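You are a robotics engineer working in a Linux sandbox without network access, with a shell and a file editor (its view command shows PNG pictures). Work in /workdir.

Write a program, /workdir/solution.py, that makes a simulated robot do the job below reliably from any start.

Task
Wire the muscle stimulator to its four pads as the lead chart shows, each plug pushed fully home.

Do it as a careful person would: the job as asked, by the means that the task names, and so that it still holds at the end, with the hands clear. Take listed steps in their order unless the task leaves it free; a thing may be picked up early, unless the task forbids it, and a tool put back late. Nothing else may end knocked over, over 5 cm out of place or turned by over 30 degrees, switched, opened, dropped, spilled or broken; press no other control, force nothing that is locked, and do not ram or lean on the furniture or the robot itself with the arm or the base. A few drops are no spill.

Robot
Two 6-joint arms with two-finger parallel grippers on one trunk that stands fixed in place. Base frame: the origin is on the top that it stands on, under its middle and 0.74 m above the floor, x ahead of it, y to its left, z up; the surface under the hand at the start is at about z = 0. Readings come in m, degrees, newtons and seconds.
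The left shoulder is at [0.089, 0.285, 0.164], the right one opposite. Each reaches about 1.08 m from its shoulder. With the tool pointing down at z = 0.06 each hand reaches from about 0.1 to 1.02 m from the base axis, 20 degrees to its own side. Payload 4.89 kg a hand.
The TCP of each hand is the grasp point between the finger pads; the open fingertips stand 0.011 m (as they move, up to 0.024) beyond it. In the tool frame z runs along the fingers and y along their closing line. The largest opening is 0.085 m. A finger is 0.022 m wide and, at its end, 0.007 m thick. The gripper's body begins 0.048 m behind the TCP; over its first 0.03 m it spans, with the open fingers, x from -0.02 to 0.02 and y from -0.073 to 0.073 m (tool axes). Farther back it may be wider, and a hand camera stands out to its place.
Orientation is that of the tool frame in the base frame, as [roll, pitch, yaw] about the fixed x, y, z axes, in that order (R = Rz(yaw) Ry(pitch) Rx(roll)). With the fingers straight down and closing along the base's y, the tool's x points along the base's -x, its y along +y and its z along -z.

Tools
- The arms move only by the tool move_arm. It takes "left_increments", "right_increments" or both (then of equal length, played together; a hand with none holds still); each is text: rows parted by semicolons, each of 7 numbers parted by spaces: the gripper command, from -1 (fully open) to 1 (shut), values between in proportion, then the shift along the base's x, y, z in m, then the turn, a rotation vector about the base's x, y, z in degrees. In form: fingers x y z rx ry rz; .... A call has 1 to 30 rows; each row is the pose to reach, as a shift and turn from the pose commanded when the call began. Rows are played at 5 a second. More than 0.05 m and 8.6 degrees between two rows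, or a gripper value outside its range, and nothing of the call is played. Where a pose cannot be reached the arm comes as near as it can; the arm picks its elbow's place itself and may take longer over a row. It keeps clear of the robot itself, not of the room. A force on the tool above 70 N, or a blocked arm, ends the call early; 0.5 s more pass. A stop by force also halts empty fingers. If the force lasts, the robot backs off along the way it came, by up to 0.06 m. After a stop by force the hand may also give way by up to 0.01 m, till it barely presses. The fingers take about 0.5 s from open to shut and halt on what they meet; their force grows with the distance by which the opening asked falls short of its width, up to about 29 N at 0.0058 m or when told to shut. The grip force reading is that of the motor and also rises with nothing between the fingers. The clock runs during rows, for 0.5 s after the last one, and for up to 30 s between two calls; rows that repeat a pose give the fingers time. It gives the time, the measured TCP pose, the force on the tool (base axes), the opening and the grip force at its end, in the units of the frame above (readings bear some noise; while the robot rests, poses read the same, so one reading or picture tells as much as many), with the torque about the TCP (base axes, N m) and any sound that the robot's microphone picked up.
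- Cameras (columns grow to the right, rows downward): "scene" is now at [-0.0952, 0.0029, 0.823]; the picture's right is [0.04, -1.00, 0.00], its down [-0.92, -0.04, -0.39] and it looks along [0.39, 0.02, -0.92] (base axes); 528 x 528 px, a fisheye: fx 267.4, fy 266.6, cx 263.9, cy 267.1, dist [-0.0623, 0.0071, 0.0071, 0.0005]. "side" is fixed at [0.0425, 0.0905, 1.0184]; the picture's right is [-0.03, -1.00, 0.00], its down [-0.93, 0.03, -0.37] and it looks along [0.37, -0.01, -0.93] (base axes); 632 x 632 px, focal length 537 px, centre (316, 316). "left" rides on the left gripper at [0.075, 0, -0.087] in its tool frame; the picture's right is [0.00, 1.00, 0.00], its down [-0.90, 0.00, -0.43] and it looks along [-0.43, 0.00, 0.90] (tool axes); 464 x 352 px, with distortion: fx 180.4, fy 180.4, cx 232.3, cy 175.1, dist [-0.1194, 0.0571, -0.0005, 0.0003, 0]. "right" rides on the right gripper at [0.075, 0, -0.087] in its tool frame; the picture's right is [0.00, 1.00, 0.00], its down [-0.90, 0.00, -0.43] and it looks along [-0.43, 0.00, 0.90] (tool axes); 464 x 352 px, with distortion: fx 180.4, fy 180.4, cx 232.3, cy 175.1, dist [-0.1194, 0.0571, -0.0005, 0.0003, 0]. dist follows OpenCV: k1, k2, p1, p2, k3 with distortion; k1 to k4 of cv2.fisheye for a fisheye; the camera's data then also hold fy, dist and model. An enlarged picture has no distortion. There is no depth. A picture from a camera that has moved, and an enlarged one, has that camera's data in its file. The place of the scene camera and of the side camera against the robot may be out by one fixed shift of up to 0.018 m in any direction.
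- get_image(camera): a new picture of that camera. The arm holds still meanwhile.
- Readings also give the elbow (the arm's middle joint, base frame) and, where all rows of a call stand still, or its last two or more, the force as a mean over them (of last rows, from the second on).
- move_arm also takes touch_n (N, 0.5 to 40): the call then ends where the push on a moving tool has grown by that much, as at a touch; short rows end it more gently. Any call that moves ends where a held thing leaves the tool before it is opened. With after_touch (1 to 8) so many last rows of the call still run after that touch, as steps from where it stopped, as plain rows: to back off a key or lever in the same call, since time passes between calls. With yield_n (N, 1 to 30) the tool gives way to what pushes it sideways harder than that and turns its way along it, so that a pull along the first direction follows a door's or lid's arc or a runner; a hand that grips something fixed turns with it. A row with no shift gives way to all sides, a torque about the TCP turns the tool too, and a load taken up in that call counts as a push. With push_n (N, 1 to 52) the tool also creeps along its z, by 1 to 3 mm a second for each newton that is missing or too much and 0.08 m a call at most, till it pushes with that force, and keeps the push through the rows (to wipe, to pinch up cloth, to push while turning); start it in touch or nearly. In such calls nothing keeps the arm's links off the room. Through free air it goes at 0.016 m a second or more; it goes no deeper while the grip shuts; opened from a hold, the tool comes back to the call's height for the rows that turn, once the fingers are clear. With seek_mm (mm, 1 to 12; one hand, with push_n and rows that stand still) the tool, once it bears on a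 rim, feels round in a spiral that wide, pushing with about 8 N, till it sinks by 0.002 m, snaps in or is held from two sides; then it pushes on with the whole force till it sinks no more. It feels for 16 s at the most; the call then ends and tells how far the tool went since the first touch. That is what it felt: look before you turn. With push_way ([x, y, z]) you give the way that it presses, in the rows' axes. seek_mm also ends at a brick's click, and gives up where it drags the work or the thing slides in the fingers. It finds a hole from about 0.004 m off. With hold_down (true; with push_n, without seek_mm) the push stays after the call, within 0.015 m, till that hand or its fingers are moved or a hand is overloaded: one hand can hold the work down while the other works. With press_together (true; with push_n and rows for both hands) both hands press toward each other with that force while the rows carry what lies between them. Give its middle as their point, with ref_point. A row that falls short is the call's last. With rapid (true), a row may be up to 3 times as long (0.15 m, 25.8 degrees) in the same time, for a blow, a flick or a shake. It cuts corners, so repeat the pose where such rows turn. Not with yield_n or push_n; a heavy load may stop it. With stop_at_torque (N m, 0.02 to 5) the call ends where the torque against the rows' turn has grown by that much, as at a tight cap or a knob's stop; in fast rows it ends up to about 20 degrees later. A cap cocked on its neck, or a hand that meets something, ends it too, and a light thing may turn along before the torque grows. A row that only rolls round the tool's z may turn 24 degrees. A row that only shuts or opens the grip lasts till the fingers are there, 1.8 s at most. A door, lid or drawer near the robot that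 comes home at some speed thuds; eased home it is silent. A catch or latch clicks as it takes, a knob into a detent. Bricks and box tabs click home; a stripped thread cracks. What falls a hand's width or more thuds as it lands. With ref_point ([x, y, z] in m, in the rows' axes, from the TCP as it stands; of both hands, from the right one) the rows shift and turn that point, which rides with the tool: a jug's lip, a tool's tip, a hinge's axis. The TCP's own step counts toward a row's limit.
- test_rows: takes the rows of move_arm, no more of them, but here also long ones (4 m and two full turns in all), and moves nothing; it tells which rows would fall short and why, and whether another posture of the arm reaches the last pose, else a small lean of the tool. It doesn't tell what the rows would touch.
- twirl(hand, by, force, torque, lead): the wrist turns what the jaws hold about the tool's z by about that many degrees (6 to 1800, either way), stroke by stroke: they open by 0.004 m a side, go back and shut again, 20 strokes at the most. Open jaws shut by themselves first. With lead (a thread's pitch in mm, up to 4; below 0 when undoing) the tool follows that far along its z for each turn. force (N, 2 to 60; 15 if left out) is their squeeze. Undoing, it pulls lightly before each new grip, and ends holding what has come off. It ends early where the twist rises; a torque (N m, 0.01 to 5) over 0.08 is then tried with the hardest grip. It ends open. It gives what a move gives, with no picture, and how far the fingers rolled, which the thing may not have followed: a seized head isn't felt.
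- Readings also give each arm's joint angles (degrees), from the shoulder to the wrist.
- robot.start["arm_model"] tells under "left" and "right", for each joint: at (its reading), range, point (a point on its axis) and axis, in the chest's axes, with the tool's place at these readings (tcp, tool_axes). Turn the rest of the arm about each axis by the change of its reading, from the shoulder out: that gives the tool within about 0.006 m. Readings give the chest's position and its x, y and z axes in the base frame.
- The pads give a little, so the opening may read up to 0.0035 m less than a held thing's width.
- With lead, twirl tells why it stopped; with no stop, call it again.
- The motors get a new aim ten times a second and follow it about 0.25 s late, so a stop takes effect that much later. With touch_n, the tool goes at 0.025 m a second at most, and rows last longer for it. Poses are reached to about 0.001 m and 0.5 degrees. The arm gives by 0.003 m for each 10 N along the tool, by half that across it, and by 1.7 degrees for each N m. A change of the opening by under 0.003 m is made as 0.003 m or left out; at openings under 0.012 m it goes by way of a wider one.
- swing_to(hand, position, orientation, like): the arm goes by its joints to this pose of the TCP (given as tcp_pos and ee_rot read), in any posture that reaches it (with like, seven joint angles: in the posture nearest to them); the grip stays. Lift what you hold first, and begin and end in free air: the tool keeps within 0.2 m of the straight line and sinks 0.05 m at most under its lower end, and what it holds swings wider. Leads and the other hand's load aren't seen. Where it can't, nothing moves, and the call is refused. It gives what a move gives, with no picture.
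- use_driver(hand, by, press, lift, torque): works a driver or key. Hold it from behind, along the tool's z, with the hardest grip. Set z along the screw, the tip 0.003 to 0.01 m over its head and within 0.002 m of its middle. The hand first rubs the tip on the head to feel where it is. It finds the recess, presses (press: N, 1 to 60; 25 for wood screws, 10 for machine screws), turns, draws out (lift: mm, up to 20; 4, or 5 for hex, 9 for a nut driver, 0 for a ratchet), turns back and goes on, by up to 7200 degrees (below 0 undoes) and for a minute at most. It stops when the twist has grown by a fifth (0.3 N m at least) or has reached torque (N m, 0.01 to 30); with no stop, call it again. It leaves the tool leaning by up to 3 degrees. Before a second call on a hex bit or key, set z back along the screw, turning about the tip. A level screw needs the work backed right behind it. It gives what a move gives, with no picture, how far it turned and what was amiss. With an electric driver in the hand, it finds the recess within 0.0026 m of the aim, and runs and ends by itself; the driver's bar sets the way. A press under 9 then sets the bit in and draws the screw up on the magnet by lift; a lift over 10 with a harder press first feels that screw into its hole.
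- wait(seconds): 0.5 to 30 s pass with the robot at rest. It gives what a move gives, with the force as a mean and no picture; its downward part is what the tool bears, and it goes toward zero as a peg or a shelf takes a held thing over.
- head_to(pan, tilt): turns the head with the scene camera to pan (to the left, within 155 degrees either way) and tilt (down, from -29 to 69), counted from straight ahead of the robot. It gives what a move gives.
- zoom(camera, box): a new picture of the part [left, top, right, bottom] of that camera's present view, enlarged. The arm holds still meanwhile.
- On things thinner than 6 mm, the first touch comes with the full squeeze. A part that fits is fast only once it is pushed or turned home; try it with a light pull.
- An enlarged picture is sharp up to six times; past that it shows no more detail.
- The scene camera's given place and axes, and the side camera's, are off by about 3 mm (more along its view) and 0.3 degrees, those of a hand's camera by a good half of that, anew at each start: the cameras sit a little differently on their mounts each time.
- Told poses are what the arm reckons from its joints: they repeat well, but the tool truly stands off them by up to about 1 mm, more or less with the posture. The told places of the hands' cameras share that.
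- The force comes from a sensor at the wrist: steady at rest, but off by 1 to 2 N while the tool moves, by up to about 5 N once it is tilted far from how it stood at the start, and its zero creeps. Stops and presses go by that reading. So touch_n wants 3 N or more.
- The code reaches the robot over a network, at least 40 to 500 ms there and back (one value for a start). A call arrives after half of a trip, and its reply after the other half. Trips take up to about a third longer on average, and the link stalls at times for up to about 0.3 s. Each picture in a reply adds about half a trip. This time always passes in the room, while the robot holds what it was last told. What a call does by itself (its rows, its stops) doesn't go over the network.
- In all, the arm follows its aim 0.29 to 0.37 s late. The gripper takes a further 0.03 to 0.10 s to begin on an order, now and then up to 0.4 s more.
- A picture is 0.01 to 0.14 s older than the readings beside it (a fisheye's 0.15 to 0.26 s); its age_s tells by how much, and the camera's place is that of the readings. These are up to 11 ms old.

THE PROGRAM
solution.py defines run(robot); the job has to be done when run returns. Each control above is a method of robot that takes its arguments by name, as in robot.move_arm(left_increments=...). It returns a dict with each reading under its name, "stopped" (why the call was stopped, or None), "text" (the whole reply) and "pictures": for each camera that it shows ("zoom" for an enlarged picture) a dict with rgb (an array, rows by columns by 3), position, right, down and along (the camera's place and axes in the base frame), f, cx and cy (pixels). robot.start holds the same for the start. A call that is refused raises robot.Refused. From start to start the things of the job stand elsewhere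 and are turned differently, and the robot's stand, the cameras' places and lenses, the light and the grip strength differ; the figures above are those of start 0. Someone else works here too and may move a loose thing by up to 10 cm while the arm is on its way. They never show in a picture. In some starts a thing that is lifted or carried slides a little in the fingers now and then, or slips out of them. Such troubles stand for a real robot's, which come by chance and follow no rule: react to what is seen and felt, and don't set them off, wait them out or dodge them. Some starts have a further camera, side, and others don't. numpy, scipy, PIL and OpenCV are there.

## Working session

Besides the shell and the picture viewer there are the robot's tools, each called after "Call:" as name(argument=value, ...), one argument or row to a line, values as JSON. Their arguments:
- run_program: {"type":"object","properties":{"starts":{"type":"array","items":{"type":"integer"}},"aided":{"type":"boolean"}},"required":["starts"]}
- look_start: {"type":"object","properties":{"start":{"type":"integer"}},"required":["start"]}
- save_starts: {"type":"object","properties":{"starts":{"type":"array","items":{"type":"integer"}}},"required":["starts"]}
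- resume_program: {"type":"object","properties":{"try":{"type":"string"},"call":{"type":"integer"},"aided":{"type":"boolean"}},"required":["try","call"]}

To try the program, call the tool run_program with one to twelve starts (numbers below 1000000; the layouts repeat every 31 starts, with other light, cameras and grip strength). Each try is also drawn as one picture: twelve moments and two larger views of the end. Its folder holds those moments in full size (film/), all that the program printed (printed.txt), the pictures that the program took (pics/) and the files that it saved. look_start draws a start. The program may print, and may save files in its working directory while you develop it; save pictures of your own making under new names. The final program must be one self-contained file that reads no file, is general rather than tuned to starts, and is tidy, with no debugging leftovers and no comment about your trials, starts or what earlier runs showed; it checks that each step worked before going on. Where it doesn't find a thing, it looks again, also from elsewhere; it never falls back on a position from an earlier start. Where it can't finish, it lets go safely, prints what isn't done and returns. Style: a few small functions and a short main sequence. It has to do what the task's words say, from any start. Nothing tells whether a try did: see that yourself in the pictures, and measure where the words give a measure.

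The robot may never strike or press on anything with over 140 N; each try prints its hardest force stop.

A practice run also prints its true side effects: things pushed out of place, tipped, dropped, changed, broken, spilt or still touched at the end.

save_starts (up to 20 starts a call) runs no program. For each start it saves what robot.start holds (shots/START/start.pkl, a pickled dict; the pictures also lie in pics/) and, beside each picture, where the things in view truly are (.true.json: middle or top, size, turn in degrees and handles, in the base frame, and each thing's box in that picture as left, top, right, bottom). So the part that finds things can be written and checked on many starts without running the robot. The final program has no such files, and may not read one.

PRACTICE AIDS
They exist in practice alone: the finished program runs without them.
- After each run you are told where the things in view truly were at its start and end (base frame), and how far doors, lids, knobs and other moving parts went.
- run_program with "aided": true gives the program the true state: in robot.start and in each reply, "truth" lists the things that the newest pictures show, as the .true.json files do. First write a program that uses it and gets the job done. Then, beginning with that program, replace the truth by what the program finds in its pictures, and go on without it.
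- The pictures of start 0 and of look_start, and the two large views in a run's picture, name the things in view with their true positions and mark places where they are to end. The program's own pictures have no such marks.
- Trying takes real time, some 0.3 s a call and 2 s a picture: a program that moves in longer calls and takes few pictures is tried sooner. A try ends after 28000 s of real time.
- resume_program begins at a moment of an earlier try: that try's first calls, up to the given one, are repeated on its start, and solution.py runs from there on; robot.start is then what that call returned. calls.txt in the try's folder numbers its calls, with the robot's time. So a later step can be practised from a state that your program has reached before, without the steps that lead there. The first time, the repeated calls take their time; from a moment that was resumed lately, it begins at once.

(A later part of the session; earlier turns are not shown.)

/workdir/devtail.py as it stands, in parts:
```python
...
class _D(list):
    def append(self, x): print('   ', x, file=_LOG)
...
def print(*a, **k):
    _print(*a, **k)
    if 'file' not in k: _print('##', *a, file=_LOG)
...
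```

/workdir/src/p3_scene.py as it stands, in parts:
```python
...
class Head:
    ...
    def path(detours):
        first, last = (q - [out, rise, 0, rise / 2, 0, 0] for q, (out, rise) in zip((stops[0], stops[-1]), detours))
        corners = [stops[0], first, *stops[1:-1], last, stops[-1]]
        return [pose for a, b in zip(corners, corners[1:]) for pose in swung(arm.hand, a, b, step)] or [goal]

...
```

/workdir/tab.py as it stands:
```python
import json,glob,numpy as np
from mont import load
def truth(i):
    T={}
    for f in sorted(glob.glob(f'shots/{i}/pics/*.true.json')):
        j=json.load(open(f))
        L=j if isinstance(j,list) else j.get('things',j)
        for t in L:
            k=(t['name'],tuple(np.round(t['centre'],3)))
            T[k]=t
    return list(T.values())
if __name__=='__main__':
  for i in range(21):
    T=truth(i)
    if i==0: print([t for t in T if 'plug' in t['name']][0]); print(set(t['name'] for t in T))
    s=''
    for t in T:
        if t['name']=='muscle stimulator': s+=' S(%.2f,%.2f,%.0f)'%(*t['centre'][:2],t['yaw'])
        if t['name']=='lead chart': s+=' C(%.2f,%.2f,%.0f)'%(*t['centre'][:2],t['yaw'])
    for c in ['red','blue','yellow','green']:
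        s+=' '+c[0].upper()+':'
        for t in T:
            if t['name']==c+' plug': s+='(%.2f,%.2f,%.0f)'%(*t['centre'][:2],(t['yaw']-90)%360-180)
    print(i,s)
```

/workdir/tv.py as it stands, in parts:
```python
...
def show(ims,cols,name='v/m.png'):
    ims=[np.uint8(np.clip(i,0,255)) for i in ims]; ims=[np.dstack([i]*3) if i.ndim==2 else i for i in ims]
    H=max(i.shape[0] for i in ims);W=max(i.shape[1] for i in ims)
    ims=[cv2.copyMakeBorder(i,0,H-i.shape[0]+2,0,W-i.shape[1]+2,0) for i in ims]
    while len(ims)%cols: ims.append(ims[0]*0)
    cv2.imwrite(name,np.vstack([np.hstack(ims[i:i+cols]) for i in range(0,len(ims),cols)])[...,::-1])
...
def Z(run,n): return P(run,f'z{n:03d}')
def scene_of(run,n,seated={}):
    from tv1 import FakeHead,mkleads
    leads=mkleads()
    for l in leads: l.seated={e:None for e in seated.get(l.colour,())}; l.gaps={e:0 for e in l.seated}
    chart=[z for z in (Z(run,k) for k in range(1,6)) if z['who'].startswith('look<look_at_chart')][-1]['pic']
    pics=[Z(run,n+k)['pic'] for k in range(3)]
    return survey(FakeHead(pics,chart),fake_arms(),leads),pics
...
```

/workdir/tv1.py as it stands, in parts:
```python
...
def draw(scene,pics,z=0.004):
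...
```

```bash
cd /workdir && cat src/p5_cords.py; cat devtail.py t7.py lg.sh; python tab.py
```

```text
# ---------------------------------------------------------------- moving things out of the way

PINCH = 0.016
FEET = [(SHOULDER * mirror * [1, 1, 0], 0.075) for mirror in MIRROR.values()] + [(0.02 * X, 0.045)]


def pinch_pose(spot, flip, lean, height=0.0):
    return grasp_pose(spot + [0, 0, 0, flip], lean, 0, height)


def is_plug(scene, lead, spot):
    return any(spot is plug for plug in scene.plugs[lead.colour])


def choose_pinch(scene, lead, places):
    """(hand, spot, stance, step) for taking a lead at one of the (cost, spot, step) places, with room for that step."""
    options = [(cost + abs(lean) / 4000 + 0.004 * (spot[1] * MIRROR[hand][1] > 0.15) + 0.02 * setbacks_at(lead, spot),
                (hand, spot, (flip, lean), step))
               for (cost, spot, step), hand, flip, lean in product(places, MIRROR, (0, 180), (0, -20, 20))]

    def gap(option):
        hand, spot, stance, step = option
        grasp, widths = pinch_pose(spot, *stance), (GAPE, 0.011) if is_plug(scene, lead, spot) else (PINCH, 0.006)
        return min(grasp_room(scene, hand, lead.colour, grasp, *widths), clearance(scene, hand, shifted(grasp, step)))
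    choice = best_of(options, gap)
    if choice is None:
        raise Trouble('there is no room to take it')
    return choice


def pinch(arm, scene, lead, spot, stance):
    """Take a lead between the fingertips."""
    arm.opening = GAPE if is_plug(scene, lead, spot) else PINCH
    travel(arm, scene, backed(pinch_pose(spot, *stance), 0.09))
    if is_plug(scene, lead, spot):
        spot = sight(arm, lead.colour, spot, PLUG_RADIUS, find_plugs)
    else:
        spot = sight(arm, lead.colour, spot, 0.0015, lambda *view: find_cord(*view, 0.003))
    come_down(arm, scene, pinch_pose(spot, *stance, -0.001))
    arm.take()
    if not 0.0012 < arm.width < 0.0135:
        raise Trouble('it is not in the fingers')


def pinned_by(scene, lead):
    """The pose of the board or the stimulator, if a lead that still lies as it was found may run under it."""
    for end, (box, _) in SHAPES.items():
        covered = scene.cover(end) if lead.snags else footprint(scene.poses[end], box)
        if not (lead.moved or lead.seated) and near(scene.marks[lead.colour], covered, 0.008).any():
            return scene.poses[end]
    return None


def choose_lift(scene, lead):
    """(hand, spot, stance, length of cord to the nearest loose plug) for lifting a lead.

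    It is best taken mid-cord, but close to a loose plug if it is half wired or has to be drawn from under something.
    """
    marks, plugs, weight = scene.marks[lead.colour], scene.plugs[lead.colour], pinned_by(scene, lead)
    if not len(marks):
        raise Trouble('it is not in view')
    farthest = distance_to(marks, scene.hole(lead, *lead.seated)[:1]).argmax() if lead.seated else marks[:, 0].argmin()
    places = []
    for spot in scene.cords[lead.colour] + plugs:
        hang = distance_to(spot, plugs or [marks[farthest]])
        if weight is None:
            places.append((abs(hang - (0.09 if lead.seated else CORD / 2)) / 5, spot, 0.35 * UP))
        elif hang < 0.09:
            places.append(((abs(hang - 0.04) + abs(spot[1] - weight[1])) / 5, spot, 0.35 * UP))
    hand, spot, stance, _ = choose_pinch(scene, lead, places)
    return hand, spot, stance, min(distance_to(spot, plugs or [marks[farthest]]), CORD / 2)


def landings(scene, lead, length):
    """(cost, place) pairs: free places for the plugs of a lead whose cord is laid out along the place's heading."""
    hard = np.vstack([scene.clutter, POST_BALLS[[0, -1], :2]]
                     + [footprint(scene.poses[end], box)[:, :2] for end, (box, _) in SHAPES.items()])
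    soft = np.vstack([marks for colour, marks in scene.marks.items() if colour != lead.colour])
    xy = grid((0.12, -0.34), (0.5, 0.3), 0.02).reshape(-1, 2)
    far = distance_to(xy, scene.hole(lead, 'pad')[:1])
    for yaw in range(-90, 91, 15):
        line = xy[:, None] + np.linspace(-0.035, length + 0.02, 10)[:, None] * heading(yaw)[:2]
        gaps = [distance_to(line, points, 0.1) for points in (hard, soft)]
        plugs, cord = np.minimum(*gaps)[:, :3].min(1), gaps[0].min(1)
        costs = (np.maximum(0.075 - plugs, 0) + np.maximum(max(0.05, length - 0.2) - cord, 0) / 2
                 + np.maximum(far - 0.25, 0) / 10 + np.maximum(0.04 - gaps[1], 0).mean(1) / 3 + abs(yaw) / 30000)
        for k in np.flatnonzero((plugs > 0.035) & (cord > 0.015) & (far < 0.42)):
            yield costs[k], np.r_[xy[k], 0, yaw]


def plan_carry(scene, lead, grips, hand, grasp, hang):
    """Poses that lift a pinched cord, carry it over everything and lay it out where its plugs can be taken."""
    drop = hang if lead.seated else CORD - hang
    height, length = min(drop + 0.19, 0.52), min(drop, 0.33)
    top = next(pose for z in (height, height - 0.06, 0.35) if inverse(hand, pose := shifted(grasp, z * UP)) is not None)
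    anchors = [scene.hole(lead, end)[0] for end in lead.seated]

    def poses(option):
        place, side = option
        R, way = tool_axes(heading(place[3] + side), -UP, 0), heading(place[3])
        corners = [top, (at_height(place[:2], top[0][2]), R), (at_height(place[:2], drop + 0.04), R),
                   (at_height(place[:2], 0.032 if hang > 0.07 else 0.06) + (length + 0.02) * way, R)]
        return [pose for a, b in zip(corners, corners[1:]) for pose in straight(a, b, 0.025)]

    def gap(option):
        plugs = [option[0] + [*side * heading(option[0][3] + 90), 180] for side in (-0.025, 0.025)]
        gaps = [max(room(scene, taker, *(backed(plug_grasp(plug, lean), distance) for distance in (0, 0.09)))
                    for _, taker, lean in sorted(choices)[:3]) for plug in plugs for choices in grips.values()]
        if min(gaps) < 0:
            return -1
        path = poses(option)
        slack = [CORD - hang - 0.04 - np.linalg.norm(pose[0] - anchor) for pose in path for anchor in anchors]
        return min(*gaps, room(scene, hand, *path[::-2]), *slack)
    options = sorted(landings(scene, lead, length), key=lambda pair: pair[0])[:400]
    choice = best_of([(cost, (place, side)) for cost, place in options for side in (90, -90)], gap)
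    if choice is None:
        raise Trouble('there is no free place for it')
    DEBUG.append(('landing', choice))
    return [top] + poses(choice)


def move_lead(scene, lead, hand, spot, stance, path):
    """Lift a lead, feeling whether it snags, and carry it to where its plugs can be taken."""
    arm = scene.arms[hand]
    pinch(arm, scene, lead, spot, stance)
    if not arm.play(straight(arm.told, path[0], 0.03), touch_n=5 + 1.5 * min(lead.snags, 2)):
        lead.snags += 1
        if arm.width > 0.001:
            arm.play(straight(arm.told, shifted(arm.taken_at, 0.015 * UP), 0.02))
        let_go(arm, PINCH)
        raise Trouble('it does not come up freely')
    lead.moved = True
    arm.follow(path[1:])
    let_go(arm, GAPE if is_plug(scene, lead, spot) else PINCH)


def foot_touched(scene, lead):
    """The foot of the robot that a lead lies against or very close to, or None."""
    for foot, radius in FEET:
        if near(scene.marks[lead.colour], scene.shadow(np.linspace(foot, foot + 0.1 * UP, 6)), radius + 0.022).sum() > 5:
            return foot
    return None


def choose_tug(scene, lead):
    """(hand, spot, stance, step) for drawing a lead's cord away from the robot's foot."""
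    foot, marks = foot_touched(scene, lead), scene.marks[lead.colour]
    closest = marks[distance_to(marks, [foot]).argmin()]
    return choose_pinch(scene, lead, [
        (distance_to(spot, [closest]) / 5 + abs(veer) / 10000, spot,
         turn(UP, veer) @ unit(spot[:3] - foot) * 0.07 + 0.015 * UP)
        for spot, veer in product(scene.cords[lead.colour], (0, -40, 40)) if near(spot, [closest], 0.17)])


def tug_cord(scene, lead, hand, spot, stance, step):
    """Draw a wired cord aside, gently enough to leave its plugs in."""
    arm = scene.arms[hand]
    lead.setbacks.append(spot[:2])
    pinch(arm, scene, lead, spot, stance)
    arm.play(straight(arm.told, shifted(arm.told, step), 0.01), touch_n=4)
    let_go(arm, PINCH)


def plan_slide(scene):
    """(hand, pose, stroke) for sliding the stimulator back a little, if no hand fits between it and the robot."""
    case = scene.poses['output']
    way, blockers = heading(case[3]), np.vstack([at_height(scene.clutter, 0), footprint(scene.poses['pad'], BOARD)])
    u, v, _ = ((blockers - case[:3]) @ turn(UP, case[3])).T
    stroke = min(0.245 - distance_to(placed(case, SOCKETS), [foot for foot, _ in FEET]).min(),
                 scene.first.poses['output'][0] + 0.036 - case[0],
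                 u[inside(u, v, (CASE[1], 1, CASE[2], CASE[3]))].min(initial=1) - CASE[1] - 0.005)
    if stroke < 0.018:
        return None
    options = []
    for hand, lean, aside, before in product(MIRROR, (12, 5), range(-60, 61, 10), (0.03, 0.022)):
        R = tool_axes(way, turn(way, aside) @ -UP, lean)
        pose = placed(case, [CASE[0] - before, 0, 0.028]) - R @ [PAD_HALF, 0, FINGERTIP], R
        options.append((abs(aside) / 20000 - lean / 3000 - before / 2, (hand, pose, stroke)))
    return best_of(options, lambda option: room(scene, option[0], option[1], backed(option[1], 0.06)), least=-0.005)


def slide_back(scene, _, hand, pose, stroke):
    """Feel for the stimulator's front with shut fingers, and push it back by this stroke."""
    arm, way = scene.arms[hand], heading(scene.poses['output'][3])
    arm.opening = 0
    travel(arm, scene, backed(pose, 0.06), least=-0.01)
    arm.go(pose, 0.02, touch_n=6)
    if arm.play(straight(arm.told, shifted(arm.told, 0.06 * way), 0.003), touch_n=4):
        raise Trouble('the stimulator is not where it was')
    arm.go(shifted(arm.told, (stroke - 0.003) * way), 0.003, touch_n=20)


# ---- dev wrapper
import pickle, time, sys
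np.set_printoptions(precision=4, suppress=True, linewidth=220)
_LOG = open('log.txt', 'w', buffering=1)
class _D(list):
    def append(self, x): print('   ', x, file=_LOG)
DEBUG = _D()
class _Spy:
    def __init__(s, r): s.r, s.start, s.Refused, s.n, s.calls, s.last, s.t0 = r, r.start, r.Refused, 0, 0, r.start, time.time()
    def __getattr__(s, name):
        def call(**kw):
            out = getattr(s.r, name)(**kw); s.calls += 1
            f = sys._getframe(1); who = []
            while f and len(who) < 4:
                if f.f_code.co_name not in ('play', 'follow', 'go', '<listcomp>', 'call', '<lambda>'): who.append(f.f_code.co_name)
                f = f.f_back
            who = '<'.join(who[:3])
            if name == 'move_arm':
                s.last = out; h = 'left' if 'left_increments' in kw else 'right'
                print(s.calls, f"t{out['t']:.0f}", who, h[0], np.array(out[h+'_tcp_pos']), np.round(out[h+'_ee_rot']).astype(int).tolist(), 'F', out[h+'_wrist_force'], 'w', out[h+'_width'], out[h+'_finger_force'], ('oF '+str(out[OTHER[h]+'_wrist_force'])) if np.abs(out[OTHER[h]+'_wrist_force']).max()>4 else '', [l for l in out['text'].split('\n') if 'sound' in l or 'click' in l or 'thud' in l or 'hear' in l or 'hardest' in l] or '', (out['stopped'] or '')[:90].replace('stopped in ','').replace('the force on the tool changed by as much as was asked','TOUCH'), file=_LOG)
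            elif name == 'zoom':
                pic = out['pictures']['zoom']; s.n += 1
                pickle.dump({'pic': pic, 'who': who, 'cam': kw['camera'], 'truth': out.get('truth'), 'read': {k: v for k, v in s.last.items() if k not in ('pictures', 'truth', 'arm_model')}}, open(f'z{s.n:03d}.pkl', 'wb'))
                print(s.calls, f'z{s.n:03d}', who, kw['camera'], f'real {time.time()-s.t0:.0f}', file=_LOG)
            return out
        return call
_run = globals().get('trial') or run
_print = print
def print(*a, **k):
    _print(*a, **k)
    if 'file' not in k: _print('##', *a, file=_LOG)
def run(robot):
    _run(_Spy(robot))


def trial(robot):
    arms, head, leads = {hand: Arm(robot, hand) for hand in MIRROR}, Head(robot), []
    head.aim(0)
    for _ in range(5):
        clear_the_view(arms)
        leads = leads or read_wiring(head)
        scene = survey(head, arms, leads)
        print([(l.colour, l.letter, l.pad) for l in leads], scene.poses)
        if not plan_slide(scene) and all(pinned_by(scene, l) is None for l in leads):
            return
        take_step(scene)
#!/bin/bash
grep -v -E "look_over|^    \('(pad|output)', np|^ +\[|travel<park|clear_the_view|^## \[" runs/$1/log.txt | sed -E "s/<take_step//; s/<trial//; s/<run//g; s/array//g; s/np.float64//g; s/\{.*\}//; s/the commanded pose.*//; s/the force on the tool changed by as much as was asked/TOUCH/" | cut -c1-${2:-190}
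{'name': 'red plug', 'centre': [0.204, -0.156, 0.006], 'size': [0.012, 0.012, 0.052], 'yaw': -102.0, 'tilt': 90, 'foot_top_z': [-0.001, 0.013], 'box': [442, 414, 450, 442]}
{'red lead', 'green plug', 'blue plug', 'yellow lead', 'muscle stimulator', 'red plug', 'leaflet', 'green lead', 'lead chart', 'blue lead', 'yellow plug'}
0  C(0.58,-0.09,-85) S(0.37,0.20,-82) R:(0.20,-0.16,-12)(0.19,-0.20,-6) B:(0.23,-0.24,39)(0.24,-0.30,20) Y:(0.17,0.35,11)(0.18,0.31,11) G:(0.29,0.41,20)(0.31,0.37,17)
1  C(0.55,0.21,-82) S(0.37,0.42,-80) R:(0.29,0.00,11)(0.30,-0.04,11) B:(0.14,-0.08,6)(0.14,-0.12,6) Y:(0.11,0.61,30)(0.13,0.57,30) G:(0.24,0.59,-12)(0.23,0.55,-12)
2  S(0.35,0.49,-92) C(0.53,0.22,-88) R:(0.11,0.15,40)(0.14,0.11,39) B:(0.24,0.04,0)(0.24,-0.00,0) Y:(0.29,0.78,-11)(0.28,0.73,-11) G:(0.17,0.66,-6)(0.17,0.62,-6)
3  C(0.62,0.04,-86) S(0.38,0.20,-96) R:(0.20,-0.19,-32)(0.18,-0.23,-32) B:(0.33,-0.29,0)(0.33,-0.34,0) Y:(0.23,0.53,21)(0.25,0.49,21) G:(0.14,0.24,37)
4  C(0.59,0.17,-94) S(0.37,0.42,-80) R:(0.31,0.11,15)(0.32,0.06,15) B:(0.12,0.01,-6)(0.12,-0.04,-6) Y:(0.12,0.64,-32)(0.10,0.60,-32) G:(0.25,0.51,-21)(0.23,0.46,-21)
5  C(0.50,0.28,-108) R:(0.28,0.00,-23)(0.26,-0.04,-23) B:(0.17,-0.10,-25)(0.15,-0.14,-25) Y:(0.16,0.69,-9)(0.16,0.64,-9) G:(0.33,0.58,12)(0.34,0.54,12)
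6  C(0.49,0.31,-83) R:(0.10,0.13,-32)(0.07,0.10,-39) B:(0.16,0.01,-9)(0.16,-0.04,-17) Y:(0.31,0.84,10)(0.32,0.79,10) G:(0.19,0.66,-16)(0.17,0.62,-16)
7  C(0.57,0.09,-89) R:(0.36,0.01,17)(0.37,-0.03,17) B:(0.17,-0.05,-31)(0.14,-0.09,-31) Y:(0.17,0.57,-21)(0.15,0.53,-21) G:(0.31,0.57,17)(0.32,0.53,17)
8  C(0.61,0.18,-84) R:(0.14,0.09,-20)(0.13,0.05,-20) B:(0.37,-0.12,-19)(0.36,-0.16,-19) Y:(0.31,0.68,-16)(0.30,0.64,-15) G:(0.18,0.57,17)(0.19,0.53,18)
9  C(0.62,-0.05,-88) S(0.35,0.22,-85) R:(0.22,-0.19,18)(0.24,-0.23,18) B:(0.36,-0.32,35)(0.39,-0.36,35) Y:(0.33,0.54,8)(0.34,0.49,8) G:(0.17,0.34,7)(0.17,0.29,7)
10  C(0.58,0.02,-72) S(0.37,0.19,-96) R:(0.35,-0.20,4)(0.36,-0.25,4) B:(0.31,-0.28,6)(0.32,-0.33,6) Y:(0.28,0.49,-29)(0.26,0.45,-29) G:(0.12,0.30,3)(0.12,0.25,3)
11  C(0.57,0.19,-85) S(0.34,0.39,-89) R:(0.18,-0.00,-7)(0.18,-0.05,-7) B:(0.35,-0.10,-16)(0.34,-0.14,-16) Y:(0.33,0.71,-25)(0.31,0.67,-25) G:(0.20,0.48,-12)(0.19,0.44,-12)
12  C(0.59,0.17,-90) R:(0.18,0.05,-3)(0.18,0.00,-3) B:(0.34,-0.03,7)(0.35,-0.07,7) Y:(0.25,0.76,21)(0.27,0.71,21) G:(0.22,0.65,3)(0.23,0.60,3)
13  S(0.36,0.46,-87) C(0.61,0.29,-92) R:(0.15,0.12,-17)(0.14,0.07,-17) B:(0.21,0.06,-5)(0.20,0.01,-5) Y:(0.11,0.64,-15) G:(0.27,0.64,35)(0.30,0.60,35)
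14  C(0.49,0.28,-83) S(0.33,0.44,-88) R:(0.12,0.12,32)(0.15,0.09,32) B:(0.25,-0.03,16)(0.27,-0.07,16) Y:(0.15,0.68,-23)(0.13,0.64,-23) G:(0.18,0.57,-37)(0.16,0.54,-37)
15  S(0.36,0.41,-86) C(0.60,0.26,-86) R:(0.36,0.01,-26)(0.34,-0.04,-26) B:(0.12,0.00,-20)(0.10,-0.04,-20) Y:(0.25,0.67,37)(0.28,0.64,37) G:(0.23,0.59,-1)(0.23,0.55,-1)
16  C(0.51,0.25,-102) S(0.33,0.39,-94) R:(0.15,0.02,30)(0.17,-0.02,30) B:(0.21,-0.11,-19)(0.19,-0.15,-19) Y:(0.15,0.58,31)(0.17,0.54,31) G:(0.15,0.48,31)(0.18,0.45,31)
17  C(0.61,0.26,-94) R:(0.15,0.14,-25)(0.13,0.10,-25) B:(0.27,-0.02,-26)(0.25,-0.07,-26) Y:(0.25,0.73,26)(0.27,0.69,26) G:(0.25,0.57,21)(0.26,0.53,21)
18  C(0.59,0.20,-101) R:(0.22,0.09,17)(0.23,0.04,17) B:(0.21,-0.02,-36)(0.18,-0.05,-36) Y:(0.24,0.71,27)(0.26,0.67,27) G:(0.23,0.54,-7)(0.23,0.50,-7)
19  C(0.55,0.18,-101) S(0.31,0.35,-90) R:(0.23,-0.05,17)(0.24,-0.10,17) B:(0.08,-0.13,-5)(0.08,-0.17,-5) Y:(0.33,0.62,-14)(0.32,0.57,-14) G:(0.23,0.50,-21)(0.21,0.46,-21)
20  C(0.47,0.24,-78) R:(0.08,0.15,-18)(0.07,0.11,-18) B:(0.14,-0.02,11)(0.15,-0.07,11) Y:(0.09,0.61,14)(0.10,0.57,14) G:(0.27,0.66,4)(0.28,0.62,4)
```

```bash
cd /workdir && ls runs | tail -20; ls runs/022_start2 runs/022_start2/film | head -80; cat tv.py; cat tv1.py | head -60; cat plan.py; cat zz.py; cat ed.py
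```

```text
012_start8
012_start9
013_start0
014_start0
015_start0
015_start7
016_start11
017_start0
018_start1
018_start11
019_start11
020_start11
021_start0
021_start11
022_start11
022_start14
022_start17
022_start2
022_start6
022_start7
runs/022_start2:
calls.txt
film
film.png
log.txt
pics
printed.txt
solution.py
z001.pkl
z002.pkl
z003.pkl
z004.pkl
z005.pkl
z006.pkl
z007.pkl
z008.pkl
z009.pkl
z010.pkl
z011.pkl
z012.pkl
z013.pkl
z014.pkl
z015.pkl
z016.pkl
z017.pkl
z018.pkl
z019.pkl
z020.pkl
z021.pkl
z022.pkl
z023.pkl
z024.pkl

runs/022_start2/film:
00_0s.png
01_8s.png
02_35s.png
03_48s.png
04_68s.png
05_80s.png
06_101s.png
07_114s.png
08_136s.png
09_167s.png
10_214s.png
11_227s.png
import pickle,time,glob
exec(''.join(open(f).read() for f in sorted(glob.glob('src/p[0-8]*.py'))))
np.set_printoptions(precision=1,suppress=True,linewidth=200)
def P(run,n): return pickle.load(open(f'runs/{run}/{n}.pkl','rb'))
def survey_data(i):
    D=[P(f'012_start{i}',f's{k}') for k in (0,1,2,3)]; T={}
    for d in D:
        for t in d['truth']: T[(t['name'],tuple(t['centre']))]=t
    return [d['pic'] for d in D[1:]],list(T.values())
def show(ims,cols,name='v/m.png'):
    ims=[np.uint8(np.clip(i,0,255)) for i in ims]; ims=[np.dstack([i]*3) if i.ndim==2 else i for i in ims]
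    H=max(i.shape[0] for i in ims);W=max(i.shape[1] for i in ims)
    ims=[cv2.copyMakeBorder(i,0,H-i.shape[0]+2,0,W-i.shape[1]+2,0) for i in ims]
    while len(ims)%cols: ims.append(ims[0]*0)
    cv2.imwrite(name,np.vstack([np.hstack(ims[i:i+cols]) for i in range(0,len(ims),cols)])[...,::-1])
def vis(V): return np.exp(V)*150-12
def Z(run,n): return P(run,f'z{n:03d}')
def scene_of(run,n,seated={}):
    from tv1 import FakeHead,mkleads
    leads=mkleads()
    for l in leads: l.seated={e:None for e in seated.get(l.colour,())}; l.gaps={e:0 for e in l.seated}
    chart=[z for z in (Z(run,k) for k in range(1,6)) if z['who'].startswith('look<look_at_chart')][-1]['pic']
    pics=[Z(run,n+k)['pic'] for k in range(3)]
    return survey(FakeHead(pics,chart),fake_arms(),leads),pics
def gaps(scene,hand,pose):
    q=inverse(hand,pose)
    if q is None: return None
    (_, links, base), tool = forward(hand, q), hand_balls(pose); balls = np.vstack([tool, links])
    g=[scene.wall - 0.005 - (balls[:, 1] + balls[:, 3]).max(), np.subtract(*np.vstack([tool[~FINGER_BALLS], links])[:, 2:].T).min() + 0.01]
    for tree, top in scene.obstacles: g.append((np.hypot(tree.query(balls[:, :2])[0], np.maximum(balls[:, 2] - top, 0)) - balls[:, 3]).min())
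    for ours, theirs, kept in ((balls[:len(tool) + 6], base, 0.036), (tool, links[-9:], 0.03),(tool, links[8:14], 0.03), (balls, scene.arms[OTHER[hand]].balls, 0.028),(balls,POST_BALLS,0)):
        g.append((cdist(ours[:, :3], theirs[:, :3]) - ours[:, 3:] - theirs[:, 3]).min() - kept)
    return np.round(q).astype(int).tolist(),np.round(np.array(g)*1e3).astype(int).tolist()
def tcp(z,h='right'): return np.array(z['read'][h+'_tcp_pos']),Rotation.from_euler('xyz',z['read'][h+'_ee_rot'],degrees=True).as_matrix()

class FakeArm(Arm):
    def __init__(s,hand): s.hand=hand; s.taken_at=None; s.opening=GAPE; s.force=np.zeros(3); s.rows=0; s.set(forward(hand,PARK)[0])
    def set(s,pose): s.pose=s.told=pose; s.q=inverse(s.hand,pose); s.balls=arm_balls(s.hand,s.q)
    def play(s,poses,**o):
        s.rows+=len(poses); s.set(poses[-1]); s.force=np.array([0,0,o.get('push_n',0.)]); return True
def fake_arms(): return {h:FakeArm(h) for h in MIRROR}
check_seats=lambda *a: None
from tv import *
import tv
import sys
def draw(scene,pics,z=0.004):
    step=0.002; xy=grid((0,-0.5),(0.66,1.0),step); im=np.ascontiguousarray(np.uint8(np.clip(vis(top_view(pics,at_height(xy,z)))*1.1,0,255))[::-1,::-1])
    def px(p): return (int(round((1.0-p[1])/step)),int(round((0.66-p[0])/step)))
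    for p in scene.clutter: cv2.circle(im,px(p),0,(255,0,255),-1)
    cv2.line(im,px((0,scene.wall)),px((0.66,scene.wall)),(255,0,255),1)
    for c in HUES:
        for p in scene.cords[c]: cv2.line(im,px(p[:3]-0.004*heading(p[3])),px(p[:3]+0.004*heading(p[3])),(0,0,0),1)
        for p in scene.plugs[c]: cv2.circle(im,px(p),5,(255,255,255),1); cv2.line(im,px(p),px(p[:3]+0.035*heading(p[3])),(0,255,255),1)
    for pose,box in ((scene.poses['pad'],BOARD),(scene.poses['output'],CASE)):
        cv2.polylines(im,[np.int32([px(placed(pose,[u,v,0])) for u,v in ((box[0],box[2]),(box[1],box[2]),(box[1],box[3]),(box[0],box[3]))])],True,(255,128,0),1)
    return im
class FakeHead(Head):
    def __init__(s,pics,chart=None): s.pics=list(pics); s.chart=chart; s.first=None
    def look_over(s,*a): return s.pics.pop(0)
    def behind_chart(s,xy): return np.zeros(xy.shape[:-1],bool) if s.chart is None else Head.behind_chart(s,xy)
def mkleads(): return [Lead('red',0,'C',2),Lead('blue',1,'B',1),Lead('yellow',2,'D',3),Lead('green',3,'A',0)]
def chartpic(pics):
    for p in pics:
        try: find_bars(p); return p
        except Trouble: pass
if __name__=='__main__':
    ims=[]
    for i in map(int,sys.argv[1:]):
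        pics,T=survey_data(i); t0=time.time(); sc=survey(FakeHead(pics,chartpic(pics)),fake_arms(),mkleads()); ims.append(draw(sc,pics)); print(i,round(time.time()-t0,1),round(sc.wall,3),[len(sc.cords[c]) for c in HUES],[len(sc.plugs[c]) for c in HUES])
    show(ims,2)
from tv1 import *
def describe(sc):
    print('  ',sc.poses['pad'][[0,1,3]].round(2).tolist(),sc.poses['output'][[0,1,3]].round(2).tolist(),'order',[l.colour[0] for l in open_work(sc)])
    sl=plan_slide(sc)
    if sl: print('   slide',sl[0],round(sl[2],3),np.round(sl[1][1][:,2],2).tolist(),round(room(sc,sl[0],sl[1]),3))
    for l in sc.leads:
        t0=time.time(); sc.arms=fake_arms(); o='pinned ' if pinned_by(sc,l) is not None else ''; l.setbacks=[sc.poses['output'][:2]]
        try:
            DEBUG.clear(); pl,act,args=plan_step(sc,l); o+=act.__name__+' '
            if act is move_lead: o+=f'{args[0]} {args[1][:2].round(2).tolist()} {args[2]} hang {DEBUG[0][4]:.2f} land {DEBUG[1][1][0][[0,1,3]].round(2).tolist()}'
            else: o+=f'{args[1]} lean {args[2]}'
        except Trouble as t: o+=str(t)
        print('  ',l.colour[:3],o,f'{time.time()-t0:.1f}s',flush=True)
if __name__=='__main__':
  ims=[]
  for i in map(int,sys.argv[1:]):
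    pics,T=survey_data(i); ch=chartpic(pics)
    sc=survey(FakeHead(pics,ch),fake_arms(),mkleads()); print('start',i); ims.append(draw(sc,pics)); describe(sc)
  show(ims,2,f'v/p{sys.argv[1]}.png')
import sys,pickle,cv2,numpy as np
run=sys.argv[1]; cols=int(sys.argv[2]); sc=float(sys.argv[3]); ims=[]
for n in sys.argv[4:]:
    r=run
    if ':' in n: r,n=n.split(':')
    im=pickle.load(open(f'runs/{r}/z{int(n):03d}.pkl','rb'))['pic']['rgb']; im=cv2.resize(im,None,fx=sc,fy=sc,interpolation=cv2.INTER_AREA); cv2.putText(im,n,(3,14),0,0.5,(255,0,255),1); ims.append(im)
H=max(i.shape[0] for i in ims);W=max(i.shape[1] for i in ims)
ims=[cv2.copyMakeBorder(i,0,H-i.shape[0]+2,0,W-i.shape[1]+2,0) for i in ims]
while len(ims)%cols: ims.append(ims[0]*0)
cv2.imwrite('v/m.png',np.vstack([np.hstack(ims[i:i+cols]) for i in range(0,len(ims),cols)])[...,::-1])
def edit(name, *pairs):
    s=open(f'src/{name}').read()
    for a,b in pairs:
        assert s.count(a)==1,(name,a[:60],s.count(a))
        s=s.replace(a,b)
    open(f'src/{name}','w').write(s)
def between(name,a,b,new):
    s=open(f'src/{name}').read(); i=s.index(a); j=s.index(b,i) if b else len(s)
    open(f'src/{name}','w').write(s[:i]+new+s[j:])
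```

```bash
cd /workdir && ./lg.sh 022_start2 220 | head -150
```

```text
8 z002 look<look_at_chart<read_wiring scene real 33
11 z005 look<read_wiring scene real 43
    ('pinch', 'left', ([  0.2475,   0.613 ,   0.    , 170.    ]), (0, 0), (0.059434838268476876))
    ('landing', (([ 0.48, -0.06,  0.  ,  0.  ]), 90))
    ('work', 'green', ['pad', 'output'], 'move_lead', ([  0.2475,   0.613 ,   0.    , 170.    ]), '')
15 t29 travel<pinch<move_lead l [0.3723 0.5055 0.257 ] [-180, 0, 154] F [0.5, -0.5, -0.2] w 0.016 0.1    
16 t31 travel<pinch<move_lead l [0.2478 0.6123 0.1135] [180, 0, 170] F [0.6, -0.1, -0.1] w 0.016 0.0    
17 z009 look<sight<pinch left real 75
18 t33 come_down<pinch<move_lead l [0.2481 0.605  0.0445] [180, 0, 176] F [-0.2, 0.5, 0.5] w 0.016 0.0    
19 t35 come_down<pinch<move_lead l [0.2482 0.6055 0.0238] [180, 0, 176] F [0.4, -0.2, 0.9] w 0.016 0.1    row 6 (left hand): TOUCH; the c
20 t37 grip<take<pinch l [0.2481 0.6054 0.0239] [180, 0, 176] F [0.0, -0.4, 0.6] w 0.0028 25.8    
21 t39 move_lead l [0.2492 0.6047 0.0433] [180, 0, 176] F [1.5, 0.1, -0.2] w 0.0028 25.8    row 1 (left hand): TOUCH; the c
22 t40 move_lead l [0.2481 0.6061 0.0377] [-180, 0, 176] F [3.5, -0.2, -0.4] w 0.0028 25.5    
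23 t41 grip<let_go<move_lead l [0.2471 0.6061 0.0386] [-180, 0, 176] F [0.0, 0.5, -0.2] w 0.016 0.1    
24 t43 let_go<move_lead l [0.2474 0.6059 0.138 ] [180, 0, 176] F [0.3, -0.1, -1.0] w 0.016 0.0    
## green lead: it does not come up freely
    ('pinch', 'left', ([  0.216 ,   0.6175,   0.    , 170.    ]), (0, 20), (0.060466933112239114))
    ('landing', (([ 0.48, -0.06,  0.  ,  0.  ]), 90))
    ('work', 'green', ['pad', 'output'], 'move_lead', ([  0.216 ,   0.6175,   0.    , 170.    ]), '')
30 t61 travel<pinch<move_lead l [0.3975 0.4786 0.262 ] [176, -14, 152] F [0.0, 0.8, 0.3] w 0.016 0.1    
31 t63 travel<pinch<move_lead l [0.2441 0.6123 0.1107] [180, -20, 170] F [0.6, 0.1, 0.7] w 0.016 0.0    
32 z013 look<sight<pinch left real 143
33 t65 come_down<pinch<move_lead l [0.2191 0.6059 0.046 ] [-180, -20, 176] F [0.1, -0.1, 0.4] w 0.016 0.0    
34 t68 come_down<pinch<move_lead l [0.2148 0.6069 0.0265] [-180, -20, 176] F [-0.4, -0.1, 1.4] w 0.016 0.1    row 6 (left hand): TOUCH; the c
35 t69 grip<take<pinch l [0.2149 0.6069 0.0265] [-180, -20, 176] F [-0.2, -0.5, 0.7] w 0.0024 25.8    
36 t75 move_lead l [0.2146 0.6087 0.1347] [-180, -20, 175] F [0.1, 0.1, 0.4] w 0.0024 25.8    row 5 (left hand): TOUCH; the c
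37 t77 move_lead l [0.2149 0.6072 0.0413] [180, -20, 176] F [-0.6, -0.1, 0.3] w 0.0024 26.0    
38 t78 grip<let_go<move_lead l [0.2148 0.6077 0.0412] [180, -20, 176] F [-0.5, 2.5, 0.7] w 0.0153 0.0    
39 t80 let_go<move_lead l [0.2284 0.6065 0.1387] [180, -20, 176] F [-0.4, 0.2, -0.6] w 0.0155 0.0    
## green lead: it does not come up freely
    ('work', 'red', ['pad', 'output'], 'slide_back', ([ 0.328,  0.506,  0.   , 15.   ]), ((0.018721390035426333),))
45 t94 travel<slide_back r [0.2018 0.2998 0.4142] [-162, 10, -37] F [0.5, -0.4, 0.1] w 0.0 20.7    
46 t98 travel<slide_back r [0.2287 0.4383 0.0975] [-150, -10, 9] F [1.4, 0.0, -0.2] w 0.0 20.9    
47 t101 slide_back r [0.2331 0.4698 0.0456] [-150, -10, 9] F [1.7, -0.4, -0.3] w 0.0 20.9    
48 t104 slide_back r [0.2512 0.4747 0.046 ] [-150, -10, 9] F [0.3, 0.1, -0.1] w 0.0 20.9    row 9 (right hand): TOUCH; the 
49 t106 slide_back r [0.2604 0.4789 0.0465] [-150, -10, 9] F [-10.0, -2.1, 0.6] w 0.0 21.0    
50 t107 grip<let_go<withdraw r [0.2598 0.4787 0.0468] [-150, -10, 10] F [-1.0, 0.4, 0.4] w 0.0256 0.0    
51 t109 let_go<withdraw r [0.2637 0.4575 0.1398] [-149, -11, 9] F [1.3, -0.2, -0.6] w 0.026 0.0    
    ('pinch', 'right', ([ 0.15  ,  0.1765,  0.    , 40.    ]), (0, 0), (0.038418745424597105))
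    ('landing', (([ 0.46, -0.06,  0.  ,  0.  ]), -90))
    ('work', 'red', ['pad', 'output'], 'move_lead', ([ 0.15  ,  0.1765,  0.    , 40.    ]), '')
57 t128 travel<pinch<move_lead r [0.13   0.1557 0.2573] [-177, -3, 27] F [0.3, 0.4, 0.1] w 0.016 0.1    
58 t130 travel<pinch<move_lead r [0.15   0.1763 0.1134] [-180, 0, 40] F [0.1, 0.1, 0.8] w 0.016 0.2    
59 z020 look<sight<pinch right real 278
60 t132 come_down<pinch<move_lead r [0.1502 0.175  0.0451] [180, 0, 40] F [0.0, -0.1, 0.2] w 0.016 0.0    
61 t134 come_down<pinch<move_lead r [0.15   0.1759 0.0243] [180, 0, 40] F [0.5, -0.3, 1.0] w 0.016 0.1    row 6 (right hand): TOUCH; the 
62 t136 grip<take<pinch r [0.15   0.1759 0.0242] [180, 0, 40] F [0.2, -0.5, 0.6] w 0.0024 25.9    
63 t157 move_lead r [0.1496 0.1767 0.5429] [180, 0, 40] F [0.1, 0.1, -0.8] w 0.0024 25.9    
64 t162 move_lead r [ 0.4605 -0.0606  0.5224] [-180, 0, -90] F [0.1, 0.2, 0.5] w 0.0024 25.5    
65 t167 move_lead r [ 0.7491 -0.0602  0.1368] [-180, 0, -90] F [-1.6, -0.5, 1.0] w 0.0024 26.0    
66 t169 move_lead r [ 0.8101 -0.0597  0.0601] [180, 0, -90] F [-0.6, 0.1, 0.3] w 0.0024 25.1    
67 t170 grip<let_go<move_lead r [ 0.8103 -0.0603  0.0599] [-180, 0, -90] F [0.3, -0.4, 0.3] w 0.0164 0.0    
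68 t172 let_go<move_lead r [ 0.8105 -0.0603  0.1598] [-180, 0, -90] F [-0.4, -0.1, -0.1] w 0.0164 0.1    
    ('pinch', 'left', ([ 0.1995,  0.592 ,  0.    , 20.    ]), (180, 20), (0.08925945328087101))
    ('landing', (([ 0.46, -0.04,  0.  ,  0.  ]), 90))
    ('work', 'green', ['pad', 'output'], 'move_lead', ([ 0.1995,  0.592 ,  0.    , 20.    ]), '')
74 t198 travel<pinch<move_lead l [0.3778 0.4843 0.2639] [177, -15, 175] F [-0.1, -0.8, 0.0] w 0.0155 0.0    
75 t201 travel<pinch<move_lead l [0.2266 0.6017 0.1106] [-180, -20, -160] F [0.3, -0.4, 0.0] w 0.0155 0.0    
76 z024 look<sight<pinch left real 450
77 t203 come_down<pinch<move_lead l [0.2045 0.5866 0.0461] [180, -20, -157] F [0.4, -0.2, 0.2] w 0.0155 0.0    
78 t205 come_down<pinch<move_lead l [0.2008 0.5861 0.0264] [180, -20, -157] F [0.6, -0.4, 1.0] w 0.0155 0.1    row 6 (left hand): TOUCH; the c
79 t207 grip<take<pinch l [0.2009 0.5858 0.0265] [180, -20, -157] F [0.3, 0.0, 0.2] w 0.0024 26.0    
80 t214 move_lead l [0.1997 0.587  0.1767] [180, -20, -158] F [0.1, -0.1, -1.1] w 0.0024 26.2    row 6 (left hand): TOUCH; the c
81 t216 move_lead l [0.2001 0.59   0.063 ] [-180, -20, -158] F [-2.4, -1.7, 5.2] w 0.0024 25.8    row 7 (left hand): the force on the tool passed its limit at 70 N (the readings
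82 t218 grip<let_go<move_lead l [0.1984 0.5905 0.0646] [180, -20, -157] F [-3.5, 5.9, -0.9] w 0.014 0.1    
83 t220 let_go<move_lead l [0.2122 0.5943 0.1617] [-180, -20, -158] F [0.3, -0.8, -1.0] w 0.0155 0.0    
## green lead: it does not come up freely
```

```bash
cd /workdir && cat > /tmp/a.py <<'E'
import sys; sys.path.insert(0,'/workdir')
from tv1 import *
ims=[]
for run,n in (('022_start2',6),('022_start11',6),('022_start14',6),('022_start17',6)):
    for k in range(4,8):
        if Z(run,k)['who'].startswith('look<look_over<survey'): break
    sc,pics=scene_of(run,k); ims.append(draw(sc,pics)); print(run,k,sc.poses)
show(ims,2)
E
python /tmp/a.py
```

```text
022_start2 6 {'pad': array([0.3, 0.3, 0. , 6. ]), 'output': array([ 0.4,  0.5,  0. , -3. ])}
022_start11 6 {'pad': array([ 0.3,  0.2,  0. , -3. ]), 'output': array([0.3, 0.4, 0. , 0. ])}
022_start14 6 {'pad': array([0.3, 0.2, 0. , 3. ]), 'output': array([0.3, 0.5, 0. , 3. ])}
022_start17 6 {'pad': array([0.3, 0.2, 0. , 3. ]), 'output': array([ 0.4,  0.5,  0. , 21. ])}
```

View /workdir/v/m.png

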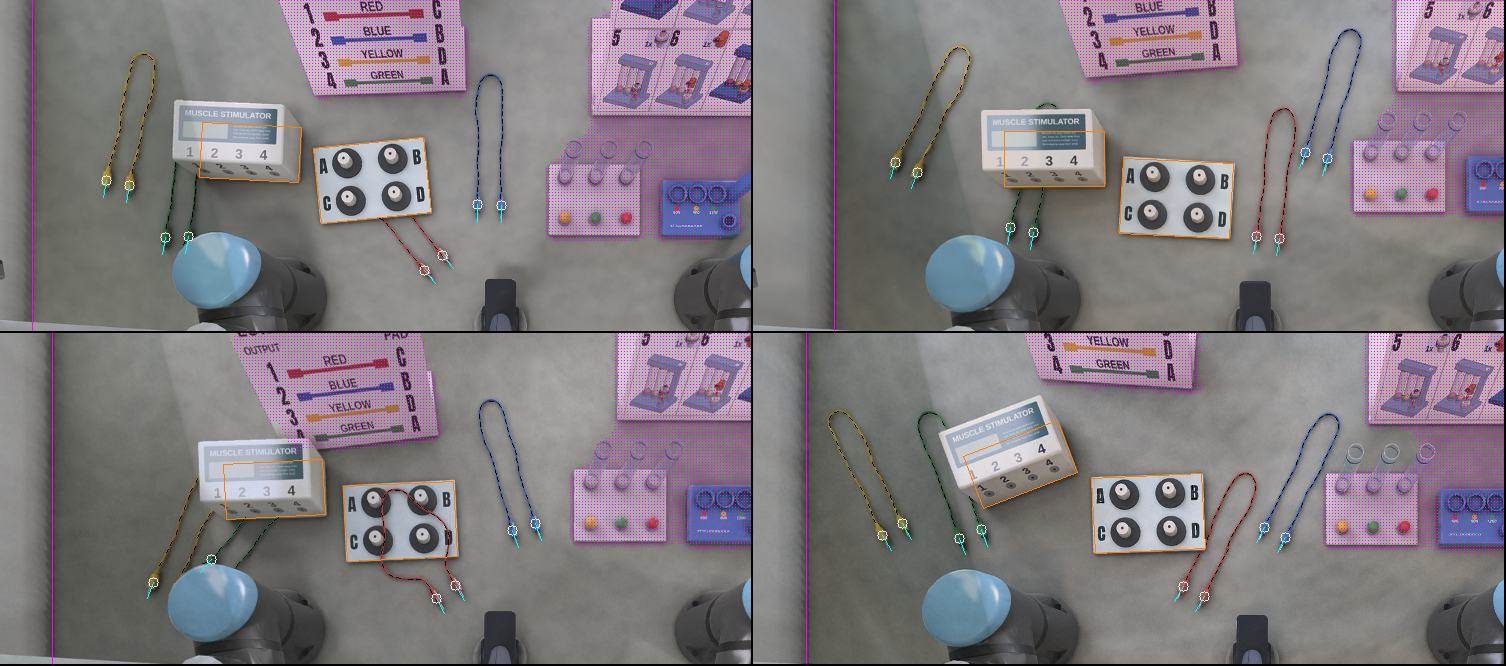

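```bash
cd /workdir && cat > /tmp/a.py <<'E'
import sys; sys.path.insert(0,'/workdir')
from tv1 import *
import glob
ims=[]
for run in ('022_start2','022_start14','022_start17','022_start6'):
    n=len(glob.glob(f'runs/{run}/z*.pkl'))
    ks=[k for k in range(1,n+1) if Z(run,k)['who'].startswith('look<look_over<survey')]
    k=ks[-3]
    sc,pics=scene_of(run,k); ims.append(draw(sc,pics)); print(run,k,sc.poses)
show(ims,2)
E
python /tmp/a.py; ./lg.sh 022_start14 200 | head -120
```

```text
022_start2 21 {'pad': array([ 0.3,  0.2,  0. , 18. ]), 'output': array([ 0.3,  0.5,  0. , 12. ])}
022_start14 23 {'pad': array([0.3, 0.2, 0. , 3. ]), 'output': array([0.3, 0.5, 0. , 3. ])}
022_start17 14 {'pad': array([0.3, 0.2, 0. , 0. ]), 'output': array([ 0.4,  0.5,  0. , 21. ])}
022_start6 25 {'pad': array([0.3, 0.3, 0. , 3. ]), 'output': array([ 0.3,  0.5,  0. , -3. ])}
8 z002 look<look_at_chart<read_wiring scene real 30
11 z005 look<read_wiring scene real 42
    ('pinch', 'left', ([  0.201,   0.592,   0.   , 110.   ]), (0, -20), (0.016770509831248524))
    ('landing', (([ 0.48, -0.08,  0.  , 15.  ]), 90))
    ('work', 'green', ['pad', 'output'], 'move_lead', ([  0.201,   0.592,   0.   , 110.   ]), '')
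15 t30 travel<pinch<move_lead l [0.3571 0.5037 0.2918] [-169, 9, 108] F [0.2, -0.2, -0.1] w 0.0156 0.0    
16 t33 travel<pinch<move_lead l [0.1912 0.6186 0.1109] [180, 20, 110] F [-0.3, -0.2, 0.2] w 0.0156 0.0    
17 z009 look<sight<pinch left real 79
## green lead: the green lead is not where it was
## green lead: there is no room to take it
    ('pinch', 'right', ([ 0.1695,  0.1945,  0.    , 90.    ]), (0, 0), (0.07666159403508388))
    ('landing', (([ 0.12, -0.08,  0.  , 15.  ]), 90))
    ('work', 'red', ['pad', 'output'], 'move_lead', ([ 0.1695,  0.1945,  0.    , 90.    ]), '')
23 t54 travel<pinch<move_lead r [0.1641 0.162  0.3239] [179, 0, 135] F [-0.1, 0.1, 0.5] w 0.016 0.1    
24 t57 travel<pinch<move_lead r [0.1693 0.1947 0.1131] [-180, 0, 90] F [0.6, 0.1, -0.1] w 0.016 0.0    
25 z013 look<sight<pinch right real 124
26 t59 come_down<pinch<move_lead r [0.1635 0.1927 0.0447] [-180, 0, 84] F [0.1, 0.2, 0.2] w 0.016 0.1    
27 t61 come_down<pinch<move_lead r [0.1635 0.193  0.0245] [-180, 0, 84] F [0.4, 0.1, 1.3] w 0.016 0.0    row 6 (right hand): TOUCH; the 
28 t62 grip<take<pinch r [0.1634 0.193  0.0247] [-180, 0, 84] F [0.3, 1.0, 1.3] w 0.0027 40.9    
29 t84 move_lead r [0.17   0.1946 0.5434] [180, 0, 90] F [-0.1, 0.2, -0.8] w 0.0023 40.8    
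30 t89 move_lead r [ 0.1787 -0.0645  0.3883] [180, 0, 105] F [0.1, -0.1, -0.3] w 0.0023 40.7    
31 t93 move_lead r [0.4583 0.0101 0.0323] [180, 0, 105] F [-0.5, 0.4, 0.5] w 0.0023 41.2    
32 t94 grip<let_go<move_lead r [0.4582 0.0102 0.0321] [180, 0, 105] F [-0.2, 0.6, 0.3] w 0.0163 0.0    
33 t96 let_go<move_lead r [0.4581 0.0098 0.1321] [180, 0, 105] F [0.0, -0.1, -0.1] w 0.0163 0.0    
## green lead: there is no room to take it
    ('work', 'red', ['pad', 'output'], 'plug_in', ([  0.4485,  -0.05  ,   0.    , 320.    ]), ('right', 55))
39 t111 travel<pick_plug<plug_in r [0.3452 0.065  0.1682] [-167, -44, -56] F [-0.4, 0.5, -1.4] w 0.0262 0.1    
40 t113 travel<pick_plug<plug_in r [0.3792 0.0083 0.0746] [180, -55, -40] F [-1.4, 0.2, -1.1] w 0.0262 0.0    
41 z017 look<sight<pick_plug right real 278
42 t114 come_down<pick_plug<plug_in r [ 0.4147 -0.0326  0.0395] [180, -55, -46] F [-1.0, 0.3, -1.2] w 0.0262 0.0    
43 t116 come_down<pick_plug<plug_in r [ 0.4217 -0.0398  0.0232] [180, -55, -46] F [-1.8, 0.4, -1.3] w 0.0262 0.1    
44 z018 look<pick_plug<plug_in right real 291
    ('plug', 0.22, ([-1.3176,  2.1698,  0.0997, -3.0828, 11.6336,  0.026 ]))
## red lead: the red plug is not where it should be
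45 t118 grip<let_go<withdraw r [ 0.4217 -0.0398  0.0231] [180, -55, -46] F [-1.7, 0.2, -1.1] w 0.0262 0.1    
46 t120 let_go<withdraw r [ 0.3989 -0.0161  0.106 ] [180, -55, -46] F [-1.3, 0.4, -1.8] w 0.0262 0.1    
    ('pinch', 'left', ([  0.201 ,   0.5905,   0.    , 110.    ]), (0, -20), (0.01544344521148055))
    ('landing', (([ 0.48, -0.08,  0.  , 15.  ]), 90))
    ('work', 'green', ['pad', 'output'], 'move_lead', ([  0.201 ,   0.5905,   0.    , 110.    ]), '')
52 t136 travel<pinch<move_lead l [0.3412 0.53   0.2679] [-170, 11, 108] F [-0.1, 0.4, -1.0] w 0.0156 0.1    
53 t139 travel<pinch<move_lead l [0.1912 0.6165 0.1103] [180, 20, 110] F [-1.0, 1.1, -0.1] w 0.0156 0.1    
54 z022 look<sight<pinch left real 339
## green lead: the green lead is not where it was
    ('pinch', 'left', ([  0.201 ,   0.5905,   0.    , 110.    ]), (0, -20), (0.016770509831248327))
    ('landing', (([ 0.48, -0.08,  0.  , 15.  ]), 90))
    ('work', 'green', ['pad', 'output'], 'move_lead', ([  0.201 ,   0.5905,   0.    , 110.    ]), '')
60 t161 travel<pinch<move_lead l [0.3408 0.5299 0.268 ] [-169, 11, 108] F [0.1, -0.7, -0.7] w 0.0156 0.0    
61 t163 travel<pinch<move_lead l [0.1916 0.6175 0.111 ] [180, 20, 110] F [-0.4, 0.7, -0.4] w 0.0156 0.1    
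62 z026 look<sight<pinch left real 382
## green lead: the green lead is not where it was
```

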